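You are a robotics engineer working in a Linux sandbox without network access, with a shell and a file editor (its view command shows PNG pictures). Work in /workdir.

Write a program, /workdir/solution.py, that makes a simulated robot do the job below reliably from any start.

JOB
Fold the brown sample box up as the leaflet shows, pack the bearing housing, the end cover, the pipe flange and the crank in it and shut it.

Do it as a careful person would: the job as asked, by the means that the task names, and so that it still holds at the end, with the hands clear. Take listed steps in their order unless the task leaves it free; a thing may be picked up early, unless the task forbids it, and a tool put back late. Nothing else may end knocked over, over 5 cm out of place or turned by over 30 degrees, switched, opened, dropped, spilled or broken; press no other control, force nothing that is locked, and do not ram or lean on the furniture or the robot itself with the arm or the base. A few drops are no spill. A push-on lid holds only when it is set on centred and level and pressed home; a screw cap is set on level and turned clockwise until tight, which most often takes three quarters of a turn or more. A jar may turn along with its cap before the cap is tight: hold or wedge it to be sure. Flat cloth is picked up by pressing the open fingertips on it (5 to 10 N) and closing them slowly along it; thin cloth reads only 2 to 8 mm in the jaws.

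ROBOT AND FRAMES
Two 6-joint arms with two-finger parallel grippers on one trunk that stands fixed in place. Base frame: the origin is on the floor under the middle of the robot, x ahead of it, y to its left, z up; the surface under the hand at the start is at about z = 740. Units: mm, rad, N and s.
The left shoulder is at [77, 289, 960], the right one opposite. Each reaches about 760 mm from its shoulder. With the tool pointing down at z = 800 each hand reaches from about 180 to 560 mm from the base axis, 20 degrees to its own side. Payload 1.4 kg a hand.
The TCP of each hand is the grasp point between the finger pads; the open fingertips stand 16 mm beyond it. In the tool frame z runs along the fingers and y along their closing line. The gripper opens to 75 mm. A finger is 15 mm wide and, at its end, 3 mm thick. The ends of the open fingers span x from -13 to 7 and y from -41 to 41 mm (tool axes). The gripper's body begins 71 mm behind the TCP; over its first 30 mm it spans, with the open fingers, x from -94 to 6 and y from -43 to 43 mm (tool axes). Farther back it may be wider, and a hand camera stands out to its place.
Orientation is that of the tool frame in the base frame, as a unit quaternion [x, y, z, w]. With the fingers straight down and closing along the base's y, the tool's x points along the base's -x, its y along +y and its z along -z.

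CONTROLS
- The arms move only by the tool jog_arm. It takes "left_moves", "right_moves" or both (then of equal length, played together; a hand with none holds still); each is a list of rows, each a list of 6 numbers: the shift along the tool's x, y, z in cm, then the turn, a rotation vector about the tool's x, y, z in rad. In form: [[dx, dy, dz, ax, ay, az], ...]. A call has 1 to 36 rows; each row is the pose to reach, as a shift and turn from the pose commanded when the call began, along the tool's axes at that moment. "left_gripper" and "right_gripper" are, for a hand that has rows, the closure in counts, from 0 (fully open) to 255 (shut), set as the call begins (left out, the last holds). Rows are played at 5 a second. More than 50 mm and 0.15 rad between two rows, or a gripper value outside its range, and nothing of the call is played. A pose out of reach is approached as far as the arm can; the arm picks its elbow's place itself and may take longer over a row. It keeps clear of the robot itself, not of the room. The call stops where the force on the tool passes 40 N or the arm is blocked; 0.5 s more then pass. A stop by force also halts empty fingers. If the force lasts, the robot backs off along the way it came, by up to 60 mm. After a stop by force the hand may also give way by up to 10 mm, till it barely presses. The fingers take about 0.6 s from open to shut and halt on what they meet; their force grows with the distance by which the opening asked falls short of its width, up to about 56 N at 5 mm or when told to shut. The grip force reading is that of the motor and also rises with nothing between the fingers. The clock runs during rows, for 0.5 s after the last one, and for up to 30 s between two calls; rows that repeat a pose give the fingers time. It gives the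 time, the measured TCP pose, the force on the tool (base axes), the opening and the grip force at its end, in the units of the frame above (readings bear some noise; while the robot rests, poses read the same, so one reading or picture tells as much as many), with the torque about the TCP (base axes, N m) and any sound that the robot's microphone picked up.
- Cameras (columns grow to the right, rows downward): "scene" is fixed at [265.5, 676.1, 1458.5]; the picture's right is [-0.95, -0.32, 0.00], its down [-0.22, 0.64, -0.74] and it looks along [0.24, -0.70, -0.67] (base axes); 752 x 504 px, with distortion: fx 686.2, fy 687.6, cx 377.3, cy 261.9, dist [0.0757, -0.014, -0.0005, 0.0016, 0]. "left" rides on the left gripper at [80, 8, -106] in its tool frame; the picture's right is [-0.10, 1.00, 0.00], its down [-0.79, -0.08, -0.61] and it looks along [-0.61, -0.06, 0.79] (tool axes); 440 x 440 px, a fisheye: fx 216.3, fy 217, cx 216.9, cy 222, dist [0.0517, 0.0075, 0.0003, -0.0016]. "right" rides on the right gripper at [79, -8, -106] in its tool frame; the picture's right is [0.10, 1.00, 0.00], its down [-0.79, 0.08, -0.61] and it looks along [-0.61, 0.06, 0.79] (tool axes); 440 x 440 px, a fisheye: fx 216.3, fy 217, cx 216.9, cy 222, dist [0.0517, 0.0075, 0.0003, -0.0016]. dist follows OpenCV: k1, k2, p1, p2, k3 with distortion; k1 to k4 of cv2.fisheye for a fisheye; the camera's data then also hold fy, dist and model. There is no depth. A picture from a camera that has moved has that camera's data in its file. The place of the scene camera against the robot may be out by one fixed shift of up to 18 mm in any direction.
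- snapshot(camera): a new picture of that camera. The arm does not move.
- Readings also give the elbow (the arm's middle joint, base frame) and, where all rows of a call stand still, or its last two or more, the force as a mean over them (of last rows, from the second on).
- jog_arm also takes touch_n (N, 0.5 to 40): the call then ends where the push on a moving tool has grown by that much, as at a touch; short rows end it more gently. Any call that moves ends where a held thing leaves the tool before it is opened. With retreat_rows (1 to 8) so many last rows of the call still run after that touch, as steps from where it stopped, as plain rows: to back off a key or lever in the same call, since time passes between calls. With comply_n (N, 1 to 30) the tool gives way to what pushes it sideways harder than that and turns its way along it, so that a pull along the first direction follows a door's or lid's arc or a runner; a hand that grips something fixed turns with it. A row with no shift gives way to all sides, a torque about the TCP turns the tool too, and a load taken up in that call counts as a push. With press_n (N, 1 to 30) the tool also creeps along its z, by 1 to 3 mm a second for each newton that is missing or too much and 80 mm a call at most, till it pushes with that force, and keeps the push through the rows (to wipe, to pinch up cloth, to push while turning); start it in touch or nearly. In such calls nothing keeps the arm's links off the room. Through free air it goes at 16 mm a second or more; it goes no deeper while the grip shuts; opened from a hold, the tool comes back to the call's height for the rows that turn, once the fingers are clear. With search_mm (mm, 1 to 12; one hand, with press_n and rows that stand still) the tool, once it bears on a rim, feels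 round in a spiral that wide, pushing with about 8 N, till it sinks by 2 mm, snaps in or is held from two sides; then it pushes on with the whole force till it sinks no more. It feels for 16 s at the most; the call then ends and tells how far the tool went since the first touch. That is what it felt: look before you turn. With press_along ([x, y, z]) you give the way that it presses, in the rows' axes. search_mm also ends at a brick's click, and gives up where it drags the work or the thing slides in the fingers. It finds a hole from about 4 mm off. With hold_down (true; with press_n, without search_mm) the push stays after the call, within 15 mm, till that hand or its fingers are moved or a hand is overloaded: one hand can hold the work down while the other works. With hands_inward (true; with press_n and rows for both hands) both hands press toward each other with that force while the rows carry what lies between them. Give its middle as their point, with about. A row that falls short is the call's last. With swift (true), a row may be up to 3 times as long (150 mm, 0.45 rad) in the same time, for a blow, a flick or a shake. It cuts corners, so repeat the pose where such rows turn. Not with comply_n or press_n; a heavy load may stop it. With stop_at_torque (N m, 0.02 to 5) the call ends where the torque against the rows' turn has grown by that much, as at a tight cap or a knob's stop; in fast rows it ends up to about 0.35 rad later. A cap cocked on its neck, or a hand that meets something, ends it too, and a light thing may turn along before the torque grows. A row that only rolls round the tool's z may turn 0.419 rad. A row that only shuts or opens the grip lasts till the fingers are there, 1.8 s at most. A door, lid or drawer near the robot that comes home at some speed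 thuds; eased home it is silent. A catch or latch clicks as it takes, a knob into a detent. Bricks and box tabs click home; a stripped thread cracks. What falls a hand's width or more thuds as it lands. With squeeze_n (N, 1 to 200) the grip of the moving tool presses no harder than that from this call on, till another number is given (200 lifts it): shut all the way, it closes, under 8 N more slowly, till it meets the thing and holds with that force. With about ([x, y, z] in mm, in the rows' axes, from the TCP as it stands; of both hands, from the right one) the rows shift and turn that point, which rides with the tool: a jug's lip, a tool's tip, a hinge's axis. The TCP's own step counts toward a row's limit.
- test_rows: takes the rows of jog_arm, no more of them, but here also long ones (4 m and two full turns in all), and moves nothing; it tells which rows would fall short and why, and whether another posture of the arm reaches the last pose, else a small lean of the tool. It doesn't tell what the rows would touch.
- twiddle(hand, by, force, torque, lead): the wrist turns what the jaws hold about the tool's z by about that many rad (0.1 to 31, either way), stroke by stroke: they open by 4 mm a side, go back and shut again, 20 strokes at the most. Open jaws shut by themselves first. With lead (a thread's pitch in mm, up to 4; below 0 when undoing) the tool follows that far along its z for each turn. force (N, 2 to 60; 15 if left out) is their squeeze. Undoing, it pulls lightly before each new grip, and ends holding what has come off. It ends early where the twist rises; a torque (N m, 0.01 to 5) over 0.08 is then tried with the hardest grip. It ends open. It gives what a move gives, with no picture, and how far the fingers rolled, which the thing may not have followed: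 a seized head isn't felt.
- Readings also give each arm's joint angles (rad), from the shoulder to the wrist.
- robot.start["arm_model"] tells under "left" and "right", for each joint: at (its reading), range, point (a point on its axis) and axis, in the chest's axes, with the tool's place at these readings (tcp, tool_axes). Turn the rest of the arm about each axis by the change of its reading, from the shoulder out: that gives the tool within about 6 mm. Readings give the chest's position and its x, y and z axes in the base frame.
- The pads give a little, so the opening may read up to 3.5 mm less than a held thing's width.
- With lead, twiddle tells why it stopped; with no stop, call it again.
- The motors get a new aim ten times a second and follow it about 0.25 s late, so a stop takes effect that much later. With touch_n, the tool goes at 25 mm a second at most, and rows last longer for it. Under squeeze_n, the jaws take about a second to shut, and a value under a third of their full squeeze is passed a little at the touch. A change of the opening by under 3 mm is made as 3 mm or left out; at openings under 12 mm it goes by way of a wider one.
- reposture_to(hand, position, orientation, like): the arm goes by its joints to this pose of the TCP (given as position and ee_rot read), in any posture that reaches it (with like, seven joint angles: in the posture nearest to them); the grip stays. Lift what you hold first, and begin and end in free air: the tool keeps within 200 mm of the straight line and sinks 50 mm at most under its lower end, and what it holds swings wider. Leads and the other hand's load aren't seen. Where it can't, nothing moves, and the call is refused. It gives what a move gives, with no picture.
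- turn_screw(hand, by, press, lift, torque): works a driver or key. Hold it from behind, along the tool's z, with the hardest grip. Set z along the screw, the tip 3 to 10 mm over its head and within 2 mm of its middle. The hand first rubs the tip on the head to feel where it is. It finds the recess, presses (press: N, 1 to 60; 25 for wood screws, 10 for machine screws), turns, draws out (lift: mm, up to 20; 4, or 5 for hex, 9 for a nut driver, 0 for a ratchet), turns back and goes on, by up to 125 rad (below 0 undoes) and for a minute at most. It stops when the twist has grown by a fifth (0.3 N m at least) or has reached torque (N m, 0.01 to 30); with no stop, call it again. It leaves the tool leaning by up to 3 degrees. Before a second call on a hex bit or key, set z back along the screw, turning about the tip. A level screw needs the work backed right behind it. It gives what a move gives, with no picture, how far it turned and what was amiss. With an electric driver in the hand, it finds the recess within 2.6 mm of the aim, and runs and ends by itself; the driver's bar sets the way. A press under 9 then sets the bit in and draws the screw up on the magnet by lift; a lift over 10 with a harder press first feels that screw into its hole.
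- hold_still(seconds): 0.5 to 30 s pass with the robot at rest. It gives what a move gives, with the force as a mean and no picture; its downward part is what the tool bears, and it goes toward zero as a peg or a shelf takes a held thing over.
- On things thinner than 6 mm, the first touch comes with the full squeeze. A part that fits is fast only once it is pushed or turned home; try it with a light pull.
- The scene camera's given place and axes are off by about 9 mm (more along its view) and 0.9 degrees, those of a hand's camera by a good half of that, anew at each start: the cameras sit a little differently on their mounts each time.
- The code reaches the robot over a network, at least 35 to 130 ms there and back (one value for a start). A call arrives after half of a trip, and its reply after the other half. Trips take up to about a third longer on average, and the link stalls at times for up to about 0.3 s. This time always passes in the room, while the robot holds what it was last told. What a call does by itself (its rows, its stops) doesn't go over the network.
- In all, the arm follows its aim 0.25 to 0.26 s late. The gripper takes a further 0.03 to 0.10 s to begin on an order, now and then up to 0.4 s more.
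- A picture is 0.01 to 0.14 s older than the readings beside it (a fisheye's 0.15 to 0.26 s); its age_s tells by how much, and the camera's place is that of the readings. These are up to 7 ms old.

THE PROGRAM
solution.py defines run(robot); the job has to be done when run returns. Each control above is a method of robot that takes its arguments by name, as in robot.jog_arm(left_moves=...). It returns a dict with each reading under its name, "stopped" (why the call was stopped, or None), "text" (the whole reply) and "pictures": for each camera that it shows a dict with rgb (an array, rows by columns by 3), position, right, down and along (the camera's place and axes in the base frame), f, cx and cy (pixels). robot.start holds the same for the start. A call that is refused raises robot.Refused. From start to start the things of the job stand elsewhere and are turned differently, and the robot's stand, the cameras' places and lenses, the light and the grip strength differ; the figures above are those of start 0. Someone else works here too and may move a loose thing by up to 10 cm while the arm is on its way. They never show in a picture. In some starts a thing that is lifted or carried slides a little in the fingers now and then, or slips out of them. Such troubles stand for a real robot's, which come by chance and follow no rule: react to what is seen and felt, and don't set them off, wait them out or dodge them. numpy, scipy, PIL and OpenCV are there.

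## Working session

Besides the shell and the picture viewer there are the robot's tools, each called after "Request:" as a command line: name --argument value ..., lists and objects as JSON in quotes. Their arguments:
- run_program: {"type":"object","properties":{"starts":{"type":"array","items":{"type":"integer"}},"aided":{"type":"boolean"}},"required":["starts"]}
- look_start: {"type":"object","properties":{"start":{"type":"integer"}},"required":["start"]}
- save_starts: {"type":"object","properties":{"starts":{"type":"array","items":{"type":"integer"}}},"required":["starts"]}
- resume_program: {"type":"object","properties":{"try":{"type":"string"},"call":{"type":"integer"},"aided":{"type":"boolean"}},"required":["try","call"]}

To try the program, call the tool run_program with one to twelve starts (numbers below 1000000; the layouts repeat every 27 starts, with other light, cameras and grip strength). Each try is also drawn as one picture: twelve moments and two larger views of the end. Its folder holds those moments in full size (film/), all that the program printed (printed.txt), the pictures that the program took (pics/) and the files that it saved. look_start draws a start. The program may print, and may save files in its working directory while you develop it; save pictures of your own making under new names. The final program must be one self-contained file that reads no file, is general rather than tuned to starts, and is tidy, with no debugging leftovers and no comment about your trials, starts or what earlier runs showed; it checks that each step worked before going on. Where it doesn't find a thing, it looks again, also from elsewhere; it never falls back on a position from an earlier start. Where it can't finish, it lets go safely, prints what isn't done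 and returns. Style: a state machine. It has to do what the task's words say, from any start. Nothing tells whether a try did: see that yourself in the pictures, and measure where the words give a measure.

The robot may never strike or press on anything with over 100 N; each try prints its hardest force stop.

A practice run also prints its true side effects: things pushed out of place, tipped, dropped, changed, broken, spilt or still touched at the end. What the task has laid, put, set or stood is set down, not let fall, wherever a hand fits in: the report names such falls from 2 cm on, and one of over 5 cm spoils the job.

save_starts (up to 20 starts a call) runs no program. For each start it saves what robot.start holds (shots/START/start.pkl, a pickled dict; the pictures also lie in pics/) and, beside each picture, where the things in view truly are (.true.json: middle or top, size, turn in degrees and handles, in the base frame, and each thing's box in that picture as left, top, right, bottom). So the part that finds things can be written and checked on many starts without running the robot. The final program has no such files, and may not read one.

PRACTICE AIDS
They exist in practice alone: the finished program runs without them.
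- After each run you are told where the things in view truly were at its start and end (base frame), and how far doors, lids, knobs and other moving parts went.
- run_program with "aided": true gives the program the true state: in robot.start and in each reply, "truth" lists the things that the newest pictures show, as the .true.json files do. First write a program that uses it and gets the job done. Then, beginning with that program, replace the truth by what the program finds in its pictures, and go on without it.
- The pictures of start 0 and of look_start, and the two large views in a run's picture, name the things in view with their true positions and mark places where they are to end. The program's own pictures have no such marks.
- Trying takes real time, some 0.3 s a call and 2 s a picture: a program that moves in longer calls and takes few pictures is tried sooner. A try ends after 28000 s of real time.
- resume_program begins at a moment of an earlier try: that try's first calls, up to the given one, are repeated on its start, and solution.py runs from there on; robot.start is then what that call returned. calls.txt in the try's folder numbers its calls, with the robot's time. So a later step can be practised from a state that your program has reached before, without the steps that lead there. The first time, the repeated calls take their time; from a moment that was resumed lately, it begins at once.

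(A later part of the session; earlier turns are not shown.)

```bash
cd /workdir; cat src/h_job.py src/x_dev.py src/e2.py
```

```text
# ---------------------------------------------------------------- moving the parts

GRASP_HEIGHT = 19.5                                 # where the pads take a boss
SLOTS = ((44, 32), (44, -26), (-44, -26), (-44, 32))


def clear_of_leaflet(tool, limit):
    """Whether the gripper's body stays short of what stands at the back of the table."""
    return all(x < limit - 10 or abs(y) > 330 for x, y, _ in apply(tool, BODY))


def grasps(part, place, hand):
    """Poses of the tool on a part's boss, the upright ones first."""
    boss = apply(place, part.boss) + (0, 0, GRASP_HEIGHT)
    inward = heading(hand.chain.shoulder - boss)
    for lean, spread in ((0, 90), (15, 45), (-15, 75), (30, 15), (-26, 90), (42, 15), (52, 0), (-35, 90)):
        axes = [pointing_down(inward + a) @ rot_y(-lean) for a in range(-spread, spread + 1, 15)]
        yield [pose(boss - r @ vec(-2, 0, 9), r) for r in axes]


class Packer:
    def __init__(self, rig, eyes):
        self.rig, self.eyes = rig, eyes

    def plan(self, hand, part, place, goals, rise):
        """The easiest (grasp, release, goal) that takes the part to one of these places."""
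        for poses in grasps(part, place, hand):
            options = []
            for grasp in poses:
                ease = hand.ease([grasp, shifted(grasp, (0, 0, rise))])
                if ease > 0.08 and clear_of_leaflet(grasp, self.eyes.limit):
                    for goal in goals:
                        release = goal @ inverse(place) @ grasp
                        askew = abs(wrap(heading(release[:, 0]) - 160 * hand.sign))
                        if askew < 70:
                            least = min(ease, hand.ease([release, shifted(release, (0, 0, rise))]), 0.3)
                            options.append((least - askew / 1000, least, grasp, release, goal))
            best = max(options, key=lambda option: option[0], default=None)
            if best and best[1] > 0.08:
                return best[2:]
        raise Trouble(f"the {hand.name} hand can't move the {part.name}")

    def move(self, hand, part, place, goals, over=0.0):
        """Takes a part by its boss to one of the goals, low over the table and then over a wall that high."""
        rig = self.rig
        grasp, release, goal = self.plan(hand, part, place, goals, max(over, 30) + 8)
        rig.approach(hand, shifted(grasp, (0, 0, 30)), clear_of=release, grip={hand: 62}, squeeze_n=200)
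        for _ in range(3):
            rig.move({hand: grasp}, step=12, rest=1, grip={hand: 62}, squeeze_n=200)
            rig.move({hand: grasp}, grip={hand: 0}, squeeze_n=25, rest=4)
            width = hand.width
            if width < part.diameter + 4:
                break
            rig.move({hand: grasp}, grip={hand: 62}, squeeze_n=200)
            grasp, release = (shifted(t, (0, 0, 4)) for t in (grasp, release))
        P('   grasp', part.name, width)
        if abs(width - part.diameter + 2) > 6:
            raise Trouble(f"the {part.name} isn't in the fingers")
        hand.load = part
        rig.move({hand: shifted(grasp, (0, 0, 34))}, step=15)
        path, height = [], apply(grasp, TIP)[2] - TABLE + 32
        if over:
            gate = shifted(release, (0, 125 * hand.sign, 0))
            rig.travel({hand: shifted(gate, (0, 0, 32))}, height=height)
            path = [shifted(gate, (0, 0, over + 7)), shifted(release, (0, 0, over + 5))]
        else:
            rig.travel({hand: shifted(release, (0, 0, 32))}, height=height)
        rig.move({hand: path + [shifted(release, (0, 0, 8)), shifted(release, (0, 0, -4))]}, step=14, rest=1)
        if hand.width < width - 6:
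            raise Trouble(f"the {part.name} has slipped out")
        hand.load = None
        rig.move({hand: hand.aim}, grip={hand: width + 14}, squeeze_n=200)
        rig.move({hand: shifted(release, (0, 0, 60))}, step=15)
        return goal


# ---------------------------------------------------------------- the job

def station(x, y, yaw):
    return pose((x, y, TABLE), rot_z(yaw))


RAISED = 9.5                                        # how high an edge must stand for a finger to get behind it
EARS = ("left front ear", "left back ear", "right front ear", "right back ear")
BACK_EARS = EARS[1::2]
FOLDING = ("sides", "ears", "front", "flap", "wings", "back")
EAR_STATIONS = (station(415, 0, -90), station(415, 0, 90), station(404, -105, 0), station(412, -90, 20),
                station(390, -90, -20))


class Job:
    """The state machine. Each state looks, makes one move if its step isn't done, and names the next state."""

    STEPS = {"survey": ("finding the blank", 4), "clear": ("making room", 12), "lay_out": ("laying the blank out", 18),
             "sides": ("raising the sides", 22), "ears": ("tucking the ears in", 24),
             "front": ("rolling the front wall in", 22), "flap": ("creasing the flap", 14),
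             "wings": ("creasing the wings", 28), "back": ("raising the back wall", 12),
             "pack": ("packing the parts", 20), "shut": ("shutting the lid", 10)}

    def __init__(self, robot):
        self.rig = Rig(robot)
        self.eyes, self.folder = Eyes(self.rig), Folder(self.rig)
        self.packer = Packer(self.rig, self.eyes)
        self.state, self.passes = "survey", dict.fromkeys(self.STEPS, 0)
        self.places, self.packed, self.tucks = {}, {}, Counter()
        self.seen, self.snags, self.complaint = False, 0, ""

    def run(self):
        while self.state:
            self.passes[self.state] += 1
            if self.passes[self.state] > self.STEPS[self.state][1]:
                left = list(self.STEPS)[list(self.STEPS).index(self.state):]
                print("Not done:", ", ".join(self.STEPS[state][0] for state in left))
                break
            self.step()
        self.attempt(self.withdraw)

    def step(self):
        following = self.attempt(getattr(self, self.state))
        if following is False or self.rig.adrift:
            self.attempt(self.recover)
        if following in (False, self.state):
            self.seen = False
        else:
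            self.state = following
        self.snags = self.snags + 1 if following is False else 0
        if self.snags % 3 == 2 and self.state in FOLDING and self.attempt(self.jostle) is False:
            self.attempt(self.recover)

    def attempt(self, action):
        try:
            return action()
        except (Trouble, self.rig.robot.Refused) as trouble:
            if str(trouble) != self.complaint:
                print(f"{self.state}: {trouble}")
            self.complaint = str(trouble)
            P('  TROUBLE', self.state, trouble)
            return False

    def recover(self):
        """Sets down or lets go of what the hands hold, and lifts them clear."""
        rig = self.rig
        for hand in rig.hands.values():
            if hand.load and hand.width > 15:
                rig.move({hand: shifted(hand.pose, (0, 0, TABLE + 8 - apply(hand.pose, TIP)[2]))}, step=10)
            hand.load = None
            opening = hand.width + 14 if hand.width > 1 else 0
            rig.move({hand: hand.pose}, grip={hand: opening}, squeeze_n=200)
            q = hand.above(hand.pose, max(rig.headroom, apply(hand.pose, TIP)[2] - TABLE + 30))
            if q is not None:
                rig.move({hand: hand.true_pose(q)}, step=20)
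        if rig.adrift:
            rig.anchor()

    def withdraw(self):
        self.rig.travel({hand: hand.stance(300, 300, 170) for hand in self.rig.hands.values()})

    def look(self, focus=0.0, loose=()):
        """The box, seen anew if anything was done since the last look.

        focus is the y in it to look at; loose names panels that may have been brushed in passing."""
        folder = self.folder
        if not self.seen:
            hoped = {name: folder.box.angles[name] for name in loose} | folder.hoped
            folder.box = self.eyes.look(folder.box, hoped, focus)
            folder.hoped, self.seen = {}, True
            self.rig.headroom = max(100.0, folder.box.extent()[2] - TABLE + 30)
        return folder.box

    def nearer_hand(self, point):
        return self.rig.left if point[1] > self.folder.box.place[1, 3] else self.rig.right

    def bring(self, target, slack, pivot=(0, 0)):
        """Slides the box toward a station; True if it was there already."""
        box, middle = self.folder.box, pose((*pivot, 0))
        distance, angle = gap(box.place @ middle, target @ middle)
        if distance < slack[0] and angle < slack[1]:
            return True
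        slide = self.folder.carry if box.angles["left side"] > 45 else self.folder.drag
        slide(box.glide(target, pivot, max(self.eyes.limit - 18, Box(target, box.angles).extent()[0])))
        return False

    def jostle(self):
        """Slides the box a little, so that a move that keeps failing is tried in another posture."""
        place = self.look().place
        self.bring(shifted(place, (14 * np.sign(380 - place[0, 3]), 0, 0)), (0, 0))
        self.seen = False

    def fold(self, hand, name, pin, stages, **manner):
        """Tips a flat panel up; once its edge stands clear, pins the card (x, y, lean) and sweeps the panel on."""
        folder, box = self.folder, self.folder.box
        if box.edge_height(name) <= RAISED:
            folder.lift(hand, name)
        else:
            other, (x, y, lean) = self.rig.other(hand), pin
            folder.hold(other, pinning(other, box.point(x, y, CARD), -box.hinge(list(stages[-1])[0])[:3, 0], lean))
            folder.sweep(hand, name, stages, **manner)
            folder.let_go(other)

    def survey(self):
        self.rig.anchor()
        self.folder.box = self.eyes.calibrate(self.eyes.find_blank())
        self.eyes.feel(self.folder.box)
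        return "clear"

    def fetch(self, part, goals, over=0.0):
        """Has a close look at a part and moves it; goals gives the places open to a hand."""
        place = self.places.pop(part)
        hand = self.rig.left if place[1, 3] > 0 else self.rig.right
        seen = self.eyes.close_look(hand, part, place)
        if seen is None:
            raise Trouble(f"the {part.name} isn't where it was")
        self.places[part] = seen
        if gap(seen, place)[0] > 30:
            raise Trouble(f"the {part.name} has been moved")
        del self.places[part]
        return self.packer.move(hand, part, seen, goals(hand), over)

    def clear(self):
        """Sets the parts aside that lie where the box will be slid and turned."""
        if len(self.places) < len(PARTS):
            self.places = self.eyes.find_parts(PARTS)
        part = next((p for p in self.places if abs(self.places[p][1, 3]) < 350 or self.places[p][0, 3] > 540), None)
        if part is None:
            return "lay_out"

        def spots(hand):
            def room(spot):
                others = (np.linalg.norm(place[:2, 3] - spot) for place in self.places.values())
                return min([100, *others]) - spot[0] / 50 - abs(spot[1]) / 50
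            best = max((vec(x, y * hand.sign) for x in range(380, 501, 20) for y in range(390, 471, 20)), key=room)
            return [station(*best, yaw) for yaw in range(0, 360, 45)]

        self.places[part] = self.fetch(part, spots)
        return "clear"

    def lay_out(self):
        """Slides the blank to where each hand reaches one of its sides."""
        box, limit = self.look(65), self.eyes.limit
        away = limit > 650 and wrap(heading(box.place[:, 0])) < 10
        target = station(min(375, limit - 320), 0, -90) if away else station(min(425, limit - 190), 0, 90)
        if not self.bring(target, (18, 9), (0, 65)):
            return "lay_out"
        self.eyes.feel(box)
        self.seen = False
        return "sides"

    def sides(self):
        box = self.look()
        for side in SIDES:
            name = side + " side"
            crushed = min(box.angles[side + " front ear"], box.angles[side + " back ear"]) < -20
            if box.angles[name] < 74 or not crushed and self.passes["sides"] < 14:
                hand = self.nearer_hand(box.hinge(name)[:3, 3])
                self.fold(hand, name, (72 if side == "left" else -72, 0, -8), [{name: 138}], crush=True, ease_out=True)
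                if self.folder.hoped[name] > 45:
                    self.folder.hoped = {name: 84, side + " front ear": -42, side + " back ear": -42}
                return "sides"
        return "ears"

    def front_station(self):
        return self.bring(station(380, -105, 0), (18, 6))

    def ears_in(self, ears):
        """Tucks one of these ears in, or slides the box to where that can be done; True if all were in."""
        folder, box = self.folder, self.folder.box
        allowed = 2 if self.state == "ears" else 1
        out = [name for name in ears if box.angles[name] < (
            55 if self.tucks[self.state, name] >= allowed else 78 if name in BACK_EARS else 66)]
        if not out:
            return True
        for name in out:
            plan = folder.plan_ear(box, name)
            if plan:
                folder.tuck_ear(name, *plan)
                self.tucks[self.state, name] += 1
                return False
        for target in sorted(EAR_STATIONS, key=lambda target: gap(box.place, target)[1]):
            there = Box(target, box.angles)
            if there.extent()[0] < self.eyes.limit and folder.plan_ear(there, out[0]):
                if not self.bring(target, (5, 2)):
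                    return False
        raise Trouble(f"the {out[0]} is out of reach")

    def ears(self):
        self.look(0, EARS)
        return "front" if self.ears_in(EARS) and self.front_station() else "ears"

    def front(self):
        box, rig, folder = self.look(-40), self.rig, self.folder
        if not self.front_station():
            return "front"
        wall, top, inner = (box.angles[name] for name in FRONT)
        if wall > 80 and (rig.clicks or top + inner > 160):
            folder.box = box.bent(LOCKED)
            for force in (20, 26, 32):
                if not rig.clicks:
                    folder.press_tabs(rig.right, force)
                    self.seen = False
            return "flap"
        if wall < 30:
            if box.edge_height("inner wall") > RAISED and wall < 20:
                folder.seat_ears(rig.right)
            stages = [dict(zip(FRONT, angles)) for angles in ((45, 10, 28), (88, 10, 32))]
            self.fold(rig.right, "inner wall", (0, 50, -20), stages, lean=(-30, -24))
        else:
            folder.hold(rig.left, pinning(rig.left, box.point(0, 50, CARD), -box.place[:3, 1], -20), 26)
            (folder.curl if top + inner < 50 else folder.roll_in)(rig.right)
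            folder.let_go(rig.left)
        return "front"

    def flap(self):
        box = self.look(200)
        if box.angles["flap"] > 92:
            self.folder.trim(self.rig.left, "flap", 98)
            self.seen = False
            return "wings"
        if self.front_station():
            self.fold(self.rig.left, "flap", (0, 138, -8), [{"flap": 138}], crush=True)
        return "flap"

    def lid_station(self, slack):
        place = station(min(350, self.eyes.limit - 285), 5, 85) @ pose((0, -187, 0))
        return self.bring(place, slack, (0, 187))

    def wings(self):
        box = self.look(170, BACK_EARS)
        if not self.lid_station((15, 6)):
            return "wings"
        for hand, name in ((self.rig.left, "right wing"), (self.rig.right, "left wing")):
            if box.angles[name] < 46:
                self.fold(hand, name, (-68 * hand.sign, 190, -8), [{name: 105 if box.angles[name] < 35 else 115}])
                return "wings"
        return "back"

    def back(self):
        box = self.look(130)
        if box.angles["back wall"] > 23:
            return "pack"
        if (self.passes["back"] > 5 or self.ears_in(BACK_EARS)) and self.lid_station((22, 9)):
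            self.folder.raise_lid(self.rig.left, "right wing")
        return "back"

    def pack(self):
        box = self.look(30)
        for part, place in list(self.packed.items()):
            if not self.eyes.saw_metal(apply(box.place @ place, part.boss + (0, 0, BOSS))):
                del self.packed[part]
        if not self.bring(station(412, 0, 90), (14, 5)):
            return "pack"
        loose = [part for part in PARTS if part not in self.packed]
        if not loose:
            return "shut"
        if any(part not in self.places for part in loose):
            self.places = self.eyes.find_parts(loose)
        if not self.places:
            raise Trouble(f"the {loose[0].name} isn't to be seen")
        part = min(self.places, key=lambda part: gap(self.places[part], box.place)[0])
        within = inverse(box.place) @ self.places[part]
        free = [slot for slot in SLOTS if all(np.linalg.norm(p[:2, 3] - slot) > 30 for p in self.packed.values())]

        def spots(hand):
            slot = max(free, key=lambda slot: slot[0] * hand.sign)
            turns = range(0, 360, 30 if part.period == 120 else min(part.period, 180))
            return [box.place @ pose((*slot, CARD), rot_z(yaw)) for yaw in turns]

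        if any(np.linalg.norm(within[:2, 3] - slot) < 9 for slot in free):
            del self.places[part]
        else:
            inside = np.all(np.abs(within[:2, 3]) < (96, 76))
            within = inverse(box.place) @ self.fetch(part, spots, over=0 if inside else 41)
        self.packed[part] = within
        return "pack"

    def shut(self):
        box = self.look(30)
        slope = box.angles["back wall"] + box.angles["lid"]
        if slope > 176:
            return None
        if slope < 148:
            self.folder.lower_lid()
        else:
            self.folder.press_lid(self.rig.left)
        return "shut"


def run(robot):
    Job(robot).run()

import pickle, traceback, time, glob, copy
np.set_printoptions(precision=1,suppress=True,linewidth=220)
LOG=[];VIEWS=[];OUT=open('dbg.txt','w');G={};T0=time.time()
def P(*a,**k): print(*a,file=OUT,**k);OUT.flush()
_call=Rig.call
def tname(n): return n.replace('brown sample box','').replace('lid wing','wing').replace('lid flap','flap').strip() or 'box'
def call(self,control,**k):
    G['g']=self;err=None
    try: r=_call(self,control,**k)
    except Stopped as e: err=e;r=G['reply']
    except Exception as e:
        P('   REFUSED',control,str(e)[:300]);raise
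    self.truth=getattr(self,'truth',{})
    if 'truth' in r:
        self.fresh={tname(t['name']):t for t in r['truth']};self.truth.update(self.fresh)
    if 'clock' in r: self.last=r
    if r.get('stopped'): P('   STOP',len(LOG)+1,r['stopped'][:200])
    for key,v in r.items():
        if ('sound' in key or 'heard' in key or 'microphone' in key) and v: P('   SOUND',key,v)
    LOG.append(dict(name=control,args=k,r={a:b for a,b in r.items() if a!='pictures'},q={h.name:h.q.copy() for h in self.hands.values()},sent={h.name:h.sent_q.copy() for h in self.hands.values()},travel={h.name:h.travel.copy() for h in self.hands.values()}))
    if err: raise err
    return r
Rig.call=call
_play=Rig.play
def play(self,rows,options):
    _play(self,rows,options);LOG[-1]['sent']={h.name:h.sent_q.copy() for h in self.hands.values()}
Rig.play=play
_read=Hand.read
def _rd(self,reply): G['reply']=reply;_read(self,reply)
Hand.read=_rd
_vinit=View.__init__
def vinit(self,picture,hand):
    _vinit(self,picture,hand);g=G['g']
    pic=dict(picture);pic['rgb']=cv2.imencode('.png',np.ascontiguousarray(picture['rgb']))[1]
    VIEWS.append(dict(call=len(LOG),pic=pic,hand=hand.name,state={k:copy.deepcopy(v) for k,v in hand.__dict__.items() if k not in('chain','load')},truth=copy.deepcopy(g.truth),fresh=copy.deepcopy(getattr(g,'fresh',{})),tag=G.get('tag')))
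View.__init__=vinit
SHORT={'left side':'LS','right side':'RS','left front ear':'LF','right front ear':'RF','left back ear':'LB','right back ear':'RB','front wall':'F','wall top':'T','inner wall':'I','back wall':'B','lid':'L','left wing':'LW','right wing':'RW','flap':'FL'}
def truebox(truth,fresh):
    b=truth['box'];A=[(0,0)];Bp=[b['centre'][:2]]
    for n,p in PANELS.items():
        if n in fresh and p.parent=='base': A.append(p.hinge[:2,3]);Bp.append(fresh[n]['pivot'][:2])
    A,Bp=np.array(A,float),np.array(Bp,float);yaw=b['yaw']
    if len(A)>2:
        a,c=A-A.mean(0),Bp-Bp.mean(0);yaw=np.degrees(np.arctan2((a[:,0]*c[:,1]-a[:,1]*c[:,0]).sum(),(a*c).sum()))
    r=rot_z(yaw);o=Bp.mean(0)-r[:2,:2]@A.mean(0)
    return Box(pose((*o,740),r),{n:truth[n]['now'] for n in SHORT if n in truth})
def save():
    pickle.dump(LOG,open('log.pkl','wb'));pickle.dump(VIEWS,open('views.pkl','wb'))
    pickle.dump(STATES,open('states.pkl','wb'))
STATES={};MODE=dict(fix=False,stop=None,resume=None)
def REP(hand,tag,point=TIP):
    j=G.get('job');b=j.folder.box if j else None
    p=apply(hand.pose,point);f=hand.push(point)
    if b is not None: p=apply(inverse(b.place),p);f=b.place[:3,:3].T@f
    P('     ',len(LOG)+G.get('base',0),hand.name[0],tag,p,'F',f,'w',round(hand.width,1))
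def fmt(b): return f'({b.place[0,3]:.0f},{b.place[1,3]:.0f},{heading(b.place[:,0]):.1f}) '+' '.join(f'{SHORT[n]}{b.angles[n]:.0f}' for n in SHORT if abs(b.angles[n])>1.5)
_measure=measure
def measure(box,hoped,views,wide):
    t=time.process_time();r=_measure(box,hoped,views,wide)
    VIEWS[-1].setdefault('measure',[]).append(dict(place=box.place,angles=box.angles,hoped=dict(hoped),wide=wide,n=len(views),out=(r[0].place,r[0].angles,r[1])))
    P(f'    measure wide={wide} share {r[1]:.2f} {time.process_time()-t:.1f}s');return r
_look=Eyes.look
def look(self,box,hoped,focus):
    g=self.rig
    try: seen=_look(self,box,hoped,focus)
    except Trouble as e:
        if not(MODE['fix'] and 'box' in g.truth and 'made out' in str(e)): raise
        seen=None
    if seen: P('    seen',fmt(seen))
    if 'box' in g.truth:
        t=truebox(g.truth,g.fresh);j=G['job']
        if seen and not any(v>5 for v in t.angles.values()): j.gauge=seen.place@inverse(t.place)
        t.place=getattr(j,'gauge',np.eye(4))@t.place;P('    true',fmt(t))
        if seen:
            d={SHORT[n]:round(seen.angles[n]-t.angles[n]) for n in SHORT if abs(seen.angles[n]-t.angles[n])>7 and n not in FRONT[1:]}
            e=gap(seen.place,t.place)
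            if d or e[0]>4 or e[1]>1.5: P('    OFF',d,np.round(e,1))
        if MODE['fix']:
            if not seen or e[0]>12 or e[1]>4: P('    FIXED ALL');return t
            big={n:t.angles[n] for n in SHORT if abs(seen.angles[n]-t.angles[n])>9}
            if big: P('    FIXED',list(big));seen=seen.bent(big)
    return seen
Eyes.look=look
_cal=Eyes.calibrate
def cal(self,box):
    P('    rough',fmt(box));r=_cal(self,box);P('    cal',fmt(r),'limit',self.limit)
    if 'box' in self.rig.truth: P('    true',fmt(truebox(self.rig.truth,self.rig.fresh)))
    return r
Eyes.calibrate=cal
_cl=Eyes.close_look
def cl(self,hand,part,place):
    r=_cl(self,hand,part,place);t=self.rig.truth.get(part.name)
    P('    part',part.name,'far',place[:2,3],'close',None if r is None else (r[:2,3],round(heading(r[:,0]))),'true',t and (t['centre'],t['yaw']));return r
Eyes.close_look=cl
def freeze(j):
    return copy.deepcopy(dict(clock=getattr(j.rig,'last',{}).get('clock',0),state=j.state,passes=j.passes,places={p.name:v for p,v in j.places.items()},packed={p.name:v for p,v in j.packed.items()},seen=j.seen,
        box=j.folder.box and (j.folder.box.place,j.folder.box.angles),hoped=j.folder.hoped,limit=j.eyes.limit,headroom=j.rig.headroom,truth=getattr(j.rig,'truth',{}),
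        hands={n:{k:v for k,v in h.__dict__.items() if k not in('chain','load')} for n,h in j.rig.hands.items()},
        extra={k:v for k,v in j.__dict__.items() if k not in('rig','eyes','folder','packer','state','passes','places','packed','seen')},
        start={k:v for k,v in G['start'].items() if k!='pictures'}))
def thaw(robot,s):
    class R: start=s['start']
    j=Job(R);j.rig.robot=robot;by={p.name:p for p in PARTS};G['start']=s['start']
    j.state,j.seen=s['state'],s['seen'];j.passes.update(s['passes']);j.passes[j.state]-=1
    j.places={by[k]:v for k,v in s['places'].items()};j.packed={by[k]:v for k,v in s['packed'].items()}
    j.folder.box=s['box'] and Box(*s['box']);j.folder.hoped=s['hoped'];j.eyes.limit=s['limit'];j.rig.headroom=s['headroom'];j.rig.truth=s['truth']
    for n,h in j.rig.hands.items(): h.__dict__.update(s['hands'][n])
    j.__dict__.update(s['extra']);return j
class Halt(Exception): pass
_step=Job.step
def step(self):
    n=len(LOG)+G.get('base',0);G['tag']=self.state;STATES.setdefault(n,freeze(self))
    if MODE['stop'] and MODE['stop'](self): raise Halt()
    P(f"{n} t={getattr(self.rig,'last',{}).get('clock',0):.0f} {self.state} #{self.passes[self.state]}");_step(self);save()
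Job.step=step
for _n in('lift','seat_ears','sweep','curl','tuck_ear','roll_in','raise_lid','lower_lid','press_lid'):
    def _w(f,n):
        def w(self,*a,**k):
            P('   >',n,*[x.name if isinstance(x,Hand) else x for x in a if isinstance(x,(Hand,str))]);return f(self,*a,**k)
        return w
    setattr(Folder,_n,_w(getattr(Folder,_n),_n))
def run(robot):
    if MODE['resume']:
        q=np.array(robot.start['left_joint angles']+robot.start['right_joint angles']);q=q[[0,1,3,4,5,6,7,8,10,11,12,13]]
        C=[(np.abs(np.r_[s['hands']['left']['q'],s['hands']['right']['q']]-q).max()+1e-3*abs(s.get('clock',robot.start['clock'])-robot.start['clock']),d,n,s) for d,n in MODE['resume'] for s in [pickle.load(open(f'/workdir/runs/{d}/states.pkl','rb'))[n]]]
        e,d,n,s=min(C,key=lambda c:c[0]);P('resume',d,n,round(e,3));G['base']=n;j=thaw(robot,s)
    else: G['start']=robot.start;j=Job(robot)
    G['job']=j
    try: MODE.get('main',Job.run)(j)
    except Halt: P('halted')
    except Exception: P(traceback.format_exc());print(traceback.format_exc()[-300:])
    P('END',j.state,list(j.passes.values()),'calls',len(LOG),'clock',j.rig.last['clock'],'real',round(time.time()-T0));save()
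_trim=Folder.trim
def trim(self,hand,name,angle):
    angle=(91,93,95)[int(G['start']['left_joint angles'][0]*1000+G['start']['right_joint angles'][1]*1000)%3];P('   want',angle);return _trim(self,hand,name,angle)
Folder.trim=trim
```

```bash
cd /workdir; for d in runs/078*; do echo $d; grep -A400 ' shut #1' $d/dbg.txt | grep 'true' | head -3 | cut -c1-200; done; cat src/d_see.py src/e_cal.py
```

```text
runs/078_start109
    true (415,-2,89.3) LS92 RS90 LF90 RF90 LB90 RB90 F89 T81 I98 B91 L74 LW89 RW87 FL94
    true (415,-2,89.3) LS92 RS90 LF90 RF90 LB90 RB90 F89 T81 I98 B91 L92 LW87 RW87 FL96
runs/078_start112
    true (417,1,90.1) LS92 RS90 LF90 RF90 LB91 RB90 F89 T81 I98 B91 L74 LW89 RW87 FL91
    true (417,1,90.1) LS90 RS90 LF90 RF90 LB91 RB90 F89 T82 I97 B90 L76 LW88 RW87 FL91
    true (417,1,90.1) LS90 RS90 LF90 RF90 LB91 RB90 F89 T82 I97 B90 L77 LW87 RW87 FL90
runs/078_start115
    true (416,3,88.9) LS90 RS90 LF90 RF90 LB95 RB96 F89 T80 I98 B91 L75 LW88 RW88 FL90
    true (416,3,88.9) LS90 RS90 LF90 RF90 LB95 RB96 F89 T81 I98 B91 L76 LW87 RW87 FL90
    true (416,3,88.9) LS90 RS90 LF90 RF90 LB95 RB96 F89 T82 I97 B90 L77 LW87 RW87 FL90
runs/078_start116
    true (417,-0,90.7) LS91 RS90 LF90 RF90 LB92 RB97 F89 T80 I99 B91 L75 LW88 RW87 FL90
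    true (417,-0,90.7) LS90 RS90 LF90 RF90 LB91 RB97 F89 T81 I97 B90 L77 LW87 RW87 FL90
    true (417,-0,90.7) LS90 RS90 LF90 RF90 LB91 RB97 F89 T82 I97 B90 L78 LW87 RW87 FL89
runs/078_start117
    true (420,-4,90.1) LS91 RS90 LF90 RF90 LB90 RB90 F89 T80 I98 B91 L74 LW89 RW87 FL90
    true (420,-4,90.1) LS90 RS90 LF90 RF90 LB90 RB90 F89 T81 I98 B90 L77 LW87 RW87 FL90
    true (420,-4,90.1) LS90 RS90 LF90 RF90 LB90 RB90 F89 T81 I98 B90 L77 LW87 RW87 FL90
runs/078_start124
    true (439,-1,90.8) LS90 RS91 LF90 RF90 LB89 RB89 F89 T81 I98 B91 L79 LW88 RW88 FL94
    true (439,-1,90.8) LS90 RS90 LF90 RF90 LB90 RB90 F89 T81 I98 B90 L92 LW87 RW87 FL95
runs/078_start91
    true (418,2,90.3) LS90 RS90 LF90 RF90 LB92 RB92 F89 T82 I97 B91 L73 LW88 RW87 FL93
    true (418,2,90.3) LS90 RS90 LF90 RF90 LB92 RB92 F89 T83 I96 B90 L77 LW87 RW87 FL92
    true (418,2,90.3) LS90 RS90 LF90 RF90 LB92 RB92 F89 T84 I95 B90 L77 LW87 RW87 FL92
runs/078_start97
    true (417,-4,90.1) LS90 RS90 LF90 RF90 LB92 RB91 F89 T81 I97 B91 L75 LW87 RW88 FL95
    true (417,-4,90.1) LS90 RS90 LF90 RF90 LB92 RB91 F89 T81 I97 B91 L92 LW87 RW87 FL96


# ---------------------------------------------------------------- seeing the box

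NAMES = list(PANELS)
CELL = 4.0                                          # of the map that pictures are laid out on
MAP_X, MAP_Y = np.meshgrid(np.arange(0, 960, CELL), np.arange(-640, 640, CELL))
MAP_CORNER = vec(MAP_X[0, 0], MAP_Y[0, 0])


def sample(image, pixels):
    pixels = np.asarray(pixels, np.float32)
    rows = pixels.reshape(len(pixels), -1, 2)
    return cv2.remap(image, rows, None, cv2.INTER_LINEAR, borderMode=cv2.BORDER_REPLICATE).reshape(pixels.shape[:-1])


def border_points(outline, spacing):
    """Points along a polygon's sides, with the outward normal at each."""
    points, normals = [], []
    winding = np.sign(cv2.contourArea(np.float32(outline), oriented=True))
    for a, b in zip(outline, np.roll(outline, -1, axis=0)):
        length = np.linalg.norm(b - a)
        if length > 9:
            way = (b - a) / length
            for s in np.linspace(3, length - 3, max(2, int(length / spacing))):
                points.append(a + s * way)
                normals.append(winding * vec(way[1], -way[0]))
    return np.array(points), np.array(normals)


def blank_raster():
    """Which panel lies at each half millimetre of the flat blank."""
    raster = np.full((1000, 600), -1, np.int16)
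    for index, panel in enumerate(PANELS.values()):
        cv2.fillPoly(raster, [np.int32((panel.outline + RASTER_ORIGIN) * 2)], index)
    return raster


RASTER_ORIGIN = vec(150, 180)
RASTER = blank_raster()
BORDERS = {name: border_points(panel.outline, 5.0) for name, panel in PANELS.items()}


class View:
    """A picture from a hand's camera, taken with the fingers shut."""

    def __init__(self, picture, hand):
        self.hand, self.q, self.travel = hand, hand.q.copy(), hand.travel.copy()
        axes = orthonormal(np.transpose([picture["right"], picture["down"], picture["along"]]))
        self.seat = inverse(hand.reading) @ pose(picture["position"], axes)
        self.focal, self.centre = vec(picture["f"], picture["fy"]), vec(picture["cx"], picture["cy"])
        self.bearings = np.linspace(0, 1.4, 300)
        self.radii = self.bearings * np.polyval([*picture["dist"][::-1], 1], self.bearings ** 2)
        rgb = cv2.GaussianBlur(np.float32(picture["rgb"]), (0, 0), 0.7)
        self.valid = self.clear_pixels(rgb.shape[:2])
        red, blue = rgb[..., 0], rgb[..., 2]
        grey = np.percentile(((red + 1) / (blue + 1))[self.valid > 0], 20)
        self.brown = red - grey * blue
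        self.card = np.clip((self.brown / (red + grey * blue + 15) - 0.08) / 0.1, 0, 1)
        self.light = np.log(rgb.mean(axis=2) + 8)
        self.settle()

    def settle(self):
        """Puts the camera where the arm's calibration has it."""
        hand = self.hand
        self.camera = hand.true_pose(self.q + hand.backlash * self.travel) @ hand.mount @ self.seat

    def clear_pixels(self, shape):
        """One where neither the gripper nor the lens's rim is in the way."""
        valid = cv2.circle(np.zeros(shape, np.float32), (shape[1] // 2, shape[0] // 2), 233, 1, -1)
        corners = [(x, side * y, z) for side in (1, -1) for x, y, z in ((10, 7, 19), (8, 31, -62), (-60, 45, -62))]
        hull = np.int32(self.project(corners, self.seat))
        cv2.fillConvexPoly(valid, cv2.convexHull(hull), 0)
        valid[hull[1, 1] + 16:] = valid[0] = valid[:, 0] = valid[:, -1] = 0
        return valid

    def project(self, points, camera=None):
        local = apply(inverse(self.camera if camera is None else camera), points)
        off_axis = np.linalg.norm(local[..., :2], axis=-1) + 1e-9
        radius = np.interp(np.arctan2(off_axis, local[..., 2]), self.bearings, self.radii)
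        return local[..., :2] * (radius / off_axis)[..., None] * self.focal + self.centre

    def rays(self, pixels):
        flat = (pixels - self.centre) / self.focal
        radius = np.linalg.norm(flat, axis=-1, keepdims=True) + 1e-9
        bearing = np.interp(radius, self.radii, self.bearings)
        return np.concatenate([flat / radius * np.sin(bearing), np.cos(bearing)], axis=-1) @ self.camera[:3, :3].T

    def mapped(self, image, height=0.0):
        """An image of this view laid out on the map, as if all of it were that high above the table."""
        return sample(image, self.project(np.dstack([MAP_X, MAP_Y, np.full_like(MAP_X, TABLE + height)])))


def ranges(frame, index, eye, rays):
    """How far each ray goes before it meets one panel."""
    local = inverse(frame)
    eye, rays = apply(local, eye), rays @ local[:3, :3].T
    reach = (CARD * (eye[2] > CARD / 2) - eye[2]) / (rays[:, 2] + 1e-12)
    cells = np.clip((eye[:2] + reach[:, None] * rays[:, :2] + RASTER_ORIGIN) * 2, 0, (599, 999)).astype(int)
    return np.where((RASTER[cells[:, 1], cells[:, 0]] == index) & (reach > 0), reach, np.inf)


def nearest(reaches):
    """The panel that each ray meets first, or -1."""
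    return np.where(np.isfinite(reaches.min(axis=0)), reaches.argmin(axis=0), -1)


def cast(frames, eye, rays):
    return np.array([ranges(frame, index, eye, rays) for index, frame in enumerate(frames)])


def locate(box, views, turns, reach):
    """Turns and shifts the box to where it covers most of the brown and least of the rest."""
    maps = [view.mapped((2 * view.card - 1) * view.valid) for view in views]
    half = 90
    near = np.hypot(MAP_X - box.place[0, 3], MAP_Y - box.place[1, 3]) <= reach
    found = []
    for angle in turns:
        turned = Box(box.place @ pose(rotation=rot_z(angle)), box.angles)
        corners = [turned.corners(name) for name in PANELS]
        score = 0
        for view, brown in zip(views, maps):
            eye, shadow = view.camera[:3, 3], np.zeros((2 * half + 1, 2 * half + 1), np.float32)
            for points in corners:
                fallen = eye + (points - eye) * (eye[2] - TABLE) / np.maximum(eye[2] - points[:, 2:], 30)
                cv2.fillPoly(shadow, [np.int32(((fallen - box.place[:3, 3])[:, :2] / CELL + half) * 8)], 1, shift=3)
            score = score + cv2.filter2D(brown, -1, shadow, borderType=cv2.BORDER_CONSTANT)
        best = np.unravel_index(np.where(near, score, -np.inf).argmax(), near.shape)
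        found.append((score[best], pose((MAP_X[best], MAP_Y[best], TABLE), turned.place[:3, :3])))
    return Box(max(found, key=lambda entry: entry[0])[1], box.angles)


class Shading:
    """Tells how badly a box explains what is brown in the pictures and how that is shaded."""

    def __init__(self, box, views):
        self.views, self.cache = [], {}
        for view in views:
            pixels = np.argwhere(view.valid[::2, ::2] > 0)[:, ::-1] * 2
            rays, eye = view.rays(pixels), view.camera[:3, 3]
            low, high = (apply(inverse(box.place), eye + rays * (TABLE + z - eye[2]) / rays[:, 2:]) for z in (0, 100))
            near = (rays[:, 2] < 0) & np.any([np.all(np.abs(p[:, :2] - (0, 65)) < (165, 255), axis=1)
                                              for p in (low, high)], axis=0)
            column, row = pixels[near].T
            self.views.append((eye, rays[near], view.card[row, column], view.light[row, column]))

    def cost(self, box):
        for index, name in enumerate(NAMES):
            frame = box.frame(name)
            if index not in self.cache or not np.array_equal(frame, self.cache[index][0]):
                self.cache[index] = frame, [ranges(frame, index, eye, rays) for eye, rays, _, _ in self.views]
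        total = 0.0
        for i, (_, _, card, light) in enumerate(self.views):
            label = nearest(np.array([self.cache[index][1][i] for index in range(len(NAMES))])) + 1
            mean = np.bincount(label, card * light) / (np.bincount(label, card) + 1e-6)
            uneven = np.minimum(((light - mean[label]) / 0.35) ** 2, 0.8)
            total += np.where(label > 0, 1 - card + 0.3 * card * uneven, card).sum()
        return total

    def scan(self, box, name, angles):
        return min((box.bent({name: angle}) for angle in angles), key=self.cost)


def match_edges(box, view, window):
    """Looks for the box's edges within so many pixels of where they are expected.

    Returns the panel, the point and the plane that it is seen in for each match, and how many were expected."""
    eye, frames = view.camera[:3, 3], [box.frame(name) for name in NAMES]
    owner, points, outward, faces = [], [], [], []
    for index, (frame, (flat, normals)) in enumerate(zip(frames, BORDERS.values())):
        inner = apply(inverse(frame), eye)[2] > CARD / 2
        owner += [index] * len(flat)
        points.append(apply(frame, np.insert(flat, 2, CARD * inner, axis=1)))
        outward.append(normals @ frame[:3, :2].T)
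        faces.append(frame[:3, 2] * (1 if inner else -1))
    owner, points, outward, faces = np.array(owner), np.vstack(points), np.vstack(outward), np.array(faces)
    tangents, pixels = np.cross(faces[owner], outward), view.project(points)
    normals = unit(view.project(points + tangents) - pixels + 1e-9)[:, ::-1] * (1, -1)
    normals *= np.sign(((view.project(points + outward) - pixels) * normals).sum(axis=1))[:, None]
    inside, beyond = (cast(frames, eye, view.rays(pixels + s * normals)) for s in (-3, 3))
    behind = nearest(beyond)
    open_air = behind < 0
    stands_out = (((faces[owner] * faces[behind]).sum(axis=1) < 0.85)
                  & (beyond.min(axis=0) > np.linalg.norm(points - eye, axis=1) - 8))
    cut_shows = open_air & (((eye - points) * outward).sum(axis=1) > 0)
    points = points - CARD * faces[owner] * cut_shows[:, None]
    pixels, steps = view.project(points), np.arange(-window - 3, window + 3.1, 0.5)
    lines = pixels[:, None] + steps[:, None] * normals[:, None]
    usable = (nearest(inside) == owner) & (open_air | stands_out) & (sample(view.valid, lines).min(axis=1) > 0.99)
    if not usable.any():
        return owner[usable], points[usable], points[usable], 0
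    owner, points, tangents, pixels, normals, lines, open_air, behind = (
        v[usable] for v in (owner, points, tangents, pixels, normals, lines, open_air, behind))
    brown, light, card = (sample(image, lines) for image in (view.brown, view.light, view.card))
    darker, lit = light[:, 4:-8] - light[:, 8:-4], (faces[owner, 2] - faces[behind, 2])[:, None]
    crease = np.where(np.abs(lit) > 0.35, darker * np.sign(lit), np.abs(darker)) / 0.07 * card[:, 12:] * card[:, :-12]
    outline = (brown[:, 4:-8] - brown[:, 8:-4]) / 4 * card[:, :-12] * (card[:, 12:] < 0.5)
    strength = np.where(open_air[:, None], outline, crease)
    rows, best = np.arange(len(owner)), (strength * (1 - 0.4 * (steps[6:-6] / window) ** 2)).argmax(axis=1)
    best = np.clip(best, 1, strength.shape[1] - 2)
    before, peak, after = (strength[rows, best + k] for k in (-1, 0, 1))
    offset = steps[6 + best] + 0.25 * np.clip((after - before) / np.maximum(2 * peak - before - after, 1e-6), -2, 2)
    planes = unit(np.cross(view.rays(pixels + offset[:, None] * normals), tangents))
    found = peak > 1
    return owner[found], points[found], planes[found], len(owner)


def align(box, views, doubts, wobble, windows):
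    """Fits the box's place, the creases in doubt (by so many degrees) and the cameras to the edges seen.

    Wobble is how far (mm, degrees) a camera may be off. Returns the box and the share of edges that fit."""
    names = list(doubts)
    spread = np.r_[20, 20, 10, list(doubts.values()), np.tile(np.repeat(wobble, 3), len(views))]
    moved, share = np.zeros(len(spread)), 0.0
    carried = np.array([[name in lineage(panel) for name in names] for panel in NAMES], float)
    for window in windows:
        slopes, errors, expected = [], [], 0
        for i, view in enumerate(views):
            owner, points, planes, count = match_edges(box, view, window)
            sight = points - view.camera[:3, 3]
            planes = planes * view.focal[0] / np.linalg.norm(sight, axis=1, keepdims=True)
            slope = np.zeros((len(points), len(spread)))
            slope[:, :2] = planes[:, :2]
            slope[:, 2] = np.radians(np.cross(points - box.place[:3, 3], planes)[:, 2])
            for k, name in enumerate(names):
                hinge = box.hinge(name)
                slope[:, 3 + k] = np.radians(np.cross(points - hinge[:3, 3], planes) @ hinge[:3, 1]) * carried[owner, k]
            first = 3 + len(names) + 6 * i
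            slope[:, first:first + 6] = -np.c_[planes, np.radians(np.cross(sight, planes))]
            slopes.append(slope)
            errors.append((planes * sight).sum(axis=1))
            expected += count
        slopes, errors, step = np.vstack(slopes), np.concatenate(errors), np.zeros(len(spread))
        for scale in np.geomspace(window, window / 5, 6):
            weighted = slopes.T * 0.3 / (1 + ((errors + slopes @ step) / scale) ** 2) ** 2
            step = -np.linalg.solve(weighted @ slopes + np.diag(spread ** -2.0), weighted @ errors + moved / spread ** 2)
        moved += step
        share = (np.abs(errors + slopes @ step) < 1.5).sum() / max(expected, 100)
        box = Box(pose(box.place[:3, 3] + (*step[:2], 0), rot_z(step[2]) @ box.place[:3, :3]),
                  box.angles | {name: box.angles[name] + step[3 + k] for k, name in enumerate(names)})
        for view, change in zip(views, step[3 + len(names):].reshape(-1, 6)):
            view.camera = pose(view.camera[:3, 3] + change[:3], exp_rot(np.radians(change[3:])) @ view.camera[:3, :3])
    return box, share


def measure(box, hoped, views, wide):
    """The box in these views, and the share of its edges that fit. A wide search also finds it far from its place."""
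    guesses = [box.bent(hoped), box] if hoped else [box]
    rough = locate(guesses[0], views, *((range(-90, 91, 6), 300) if wide else (range(-8, 9, 4), 60)))
    placed = []
    for guess in guesses + [rough]:
        for view in views:
            view.settle()
        placed.append((*align(guess, views, {}, WOBBLE, (10, 6, 4)), [view.camera for view in views]))
    best, _, cameras = max(placed, key=lambda entry: entry[1])
    for view, camera in zip(views, cameras):
        view.camera = camera
    shading, scanned = Shading(best, views), []
    most = {name: max(angle + (8 if "ear" in name else 20), 45, box.angles[name]) for name, angle in hoped.items()}
    for guess in guesses:
        guess = Box(best.place, guess.angles)
        for name in hoped:
            guess = shading.scan(guess, name, np.arange(-60 if "ear" in name else 0, most[name], 5))
        for name in hoped:
            guess = shading.scan(guess, name, np.minimum(guess.angles[name] + np.arange(-10, 11, 2), most[name]))
        scanned.append(guess)
    best = min(scanned, key=shading.cost)
    doubts = {name: 3.0 for name in ("left side", "right side") if best.angles[name]} | dict.fromkeys(hoped, 8.0)
    return align(best, views, doubts, WOBBLE, (5, 4, 3, 3))


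def free_depth(views):
    """The x at which something white, such as the leaflet, begins beyond the box."""
    white, seen = np.zeros_like(MAP_X), np.zeros_like(MAP_X)
    lane = (np.abs(MAP_Y) < 280) & (MAP_X > 480)
    for view in views:
        valid, light = view.mapped(view.valid) > 0.99, view.mapped(view.light)
        table = valid & (view.mapped(view.card) < 0.5) & (np.abs(MAP_Y) < 400) & (np.abs(MAP_X - 450) < 110)
        if table.sum() > 500:
            white += valid & (light > np.median(light[table]) + 0.4) & (view.mapped(view.card) < 0.5)
            seen += valid
    solid = ndimage.binary_opening(lane & (white > 0.6 * seen) & (seen > 1), np.ones((15, 5)))
    return float(MAP_X[solid].min(initial=800))


# ---------------------------------------------------------------- calibration

# Fingertips (x, y, height), the camera's heading and the lean about x and y, for the left hand.
CALIBRATION_POSES = ((400, 150, 100, 120, 0, 0), (280, 200, 90, 70, -25, -15), (440, 60, 180, 80, -15, 0),
                     (320, 20, 70, 90, 25, -25), (350, 130, 80, 180, 20, 0), (440, 20, 150, 245, -25, 0),
                     (280, -10, 110, 210, -15, -25), (280, 200, 100, 215, -25, -15), (330, 170, 170, 170, 0, 0))
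# How far off the joints' zeros, the camera's seat, the shoulder's place and the joints' play may be.
CALIBRATION_SPREAD = np.r_[[1.0] * 3, [4.0] * 3, [5.0] * 3, [0.7] * 3, [10.0] * 3, [0.3] * 6]


def calibrate(sightings, touches):
    """Sets the errors of both arms from their views of the flat blank and their touches on it.

    A sighting is a view with its camera's pose in the blank's frame; a touch is a hand with its joint angles.
    Returns the blank's place and the largest misfit (mm) among most of the sightings."""
    hands = sorted({view.hand for view, _ in sightings}, key=lambda hand: hand.name)
    first, seen = sightings[0]
    guess = first.camera @ inverse(seen)

    def misfits(x):
        place = pose((*x[:2], TABLE), rot_z(x[2]))
        for hand, values in zip(hands, x[3:].reshape(len(hands), -1) * CALIBRATION_SPREAD):
            hand.offsets, hand.mount = np.radians(values[:6]), nudge(values[6:12])
            hand.shift, hand.backlash = values[12:15], np.radians(values[15:])
        errors = []
        for view, seen in sightings:
            view.settle()
            off = view.seat @ inverse(view.camera) @ place @ seen @ inverse(view.seat)
            errors.append(np.r_[off[:3, 3], 100 * log_rot(off[:3, :3])])
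        return place, np.array(errors)

    def residuals(x):
        errors = misfits(x)[1]
        heights = [2 * (apply(hand.true_pose(q), TIP)[2] - TABLE - CARD + 0.5) for hand, q in touches]
        return np.r_[errors.ravel(), x[3:], heights]

    x = np.r_[guess[:2, 3], heading(guess[:, 0]), np.zeros(len(hands) * len(CALIBRATION_SPREAD))]
    x = optimize.least_squares(residuals, x, loss="soft_l1", f_scale=3.0, ftol=1e-4).x
    place, errors = misfits(x)
    return place, np.percentile(np.linalg.norm(errors[:, :3], axis=1), 85)
```

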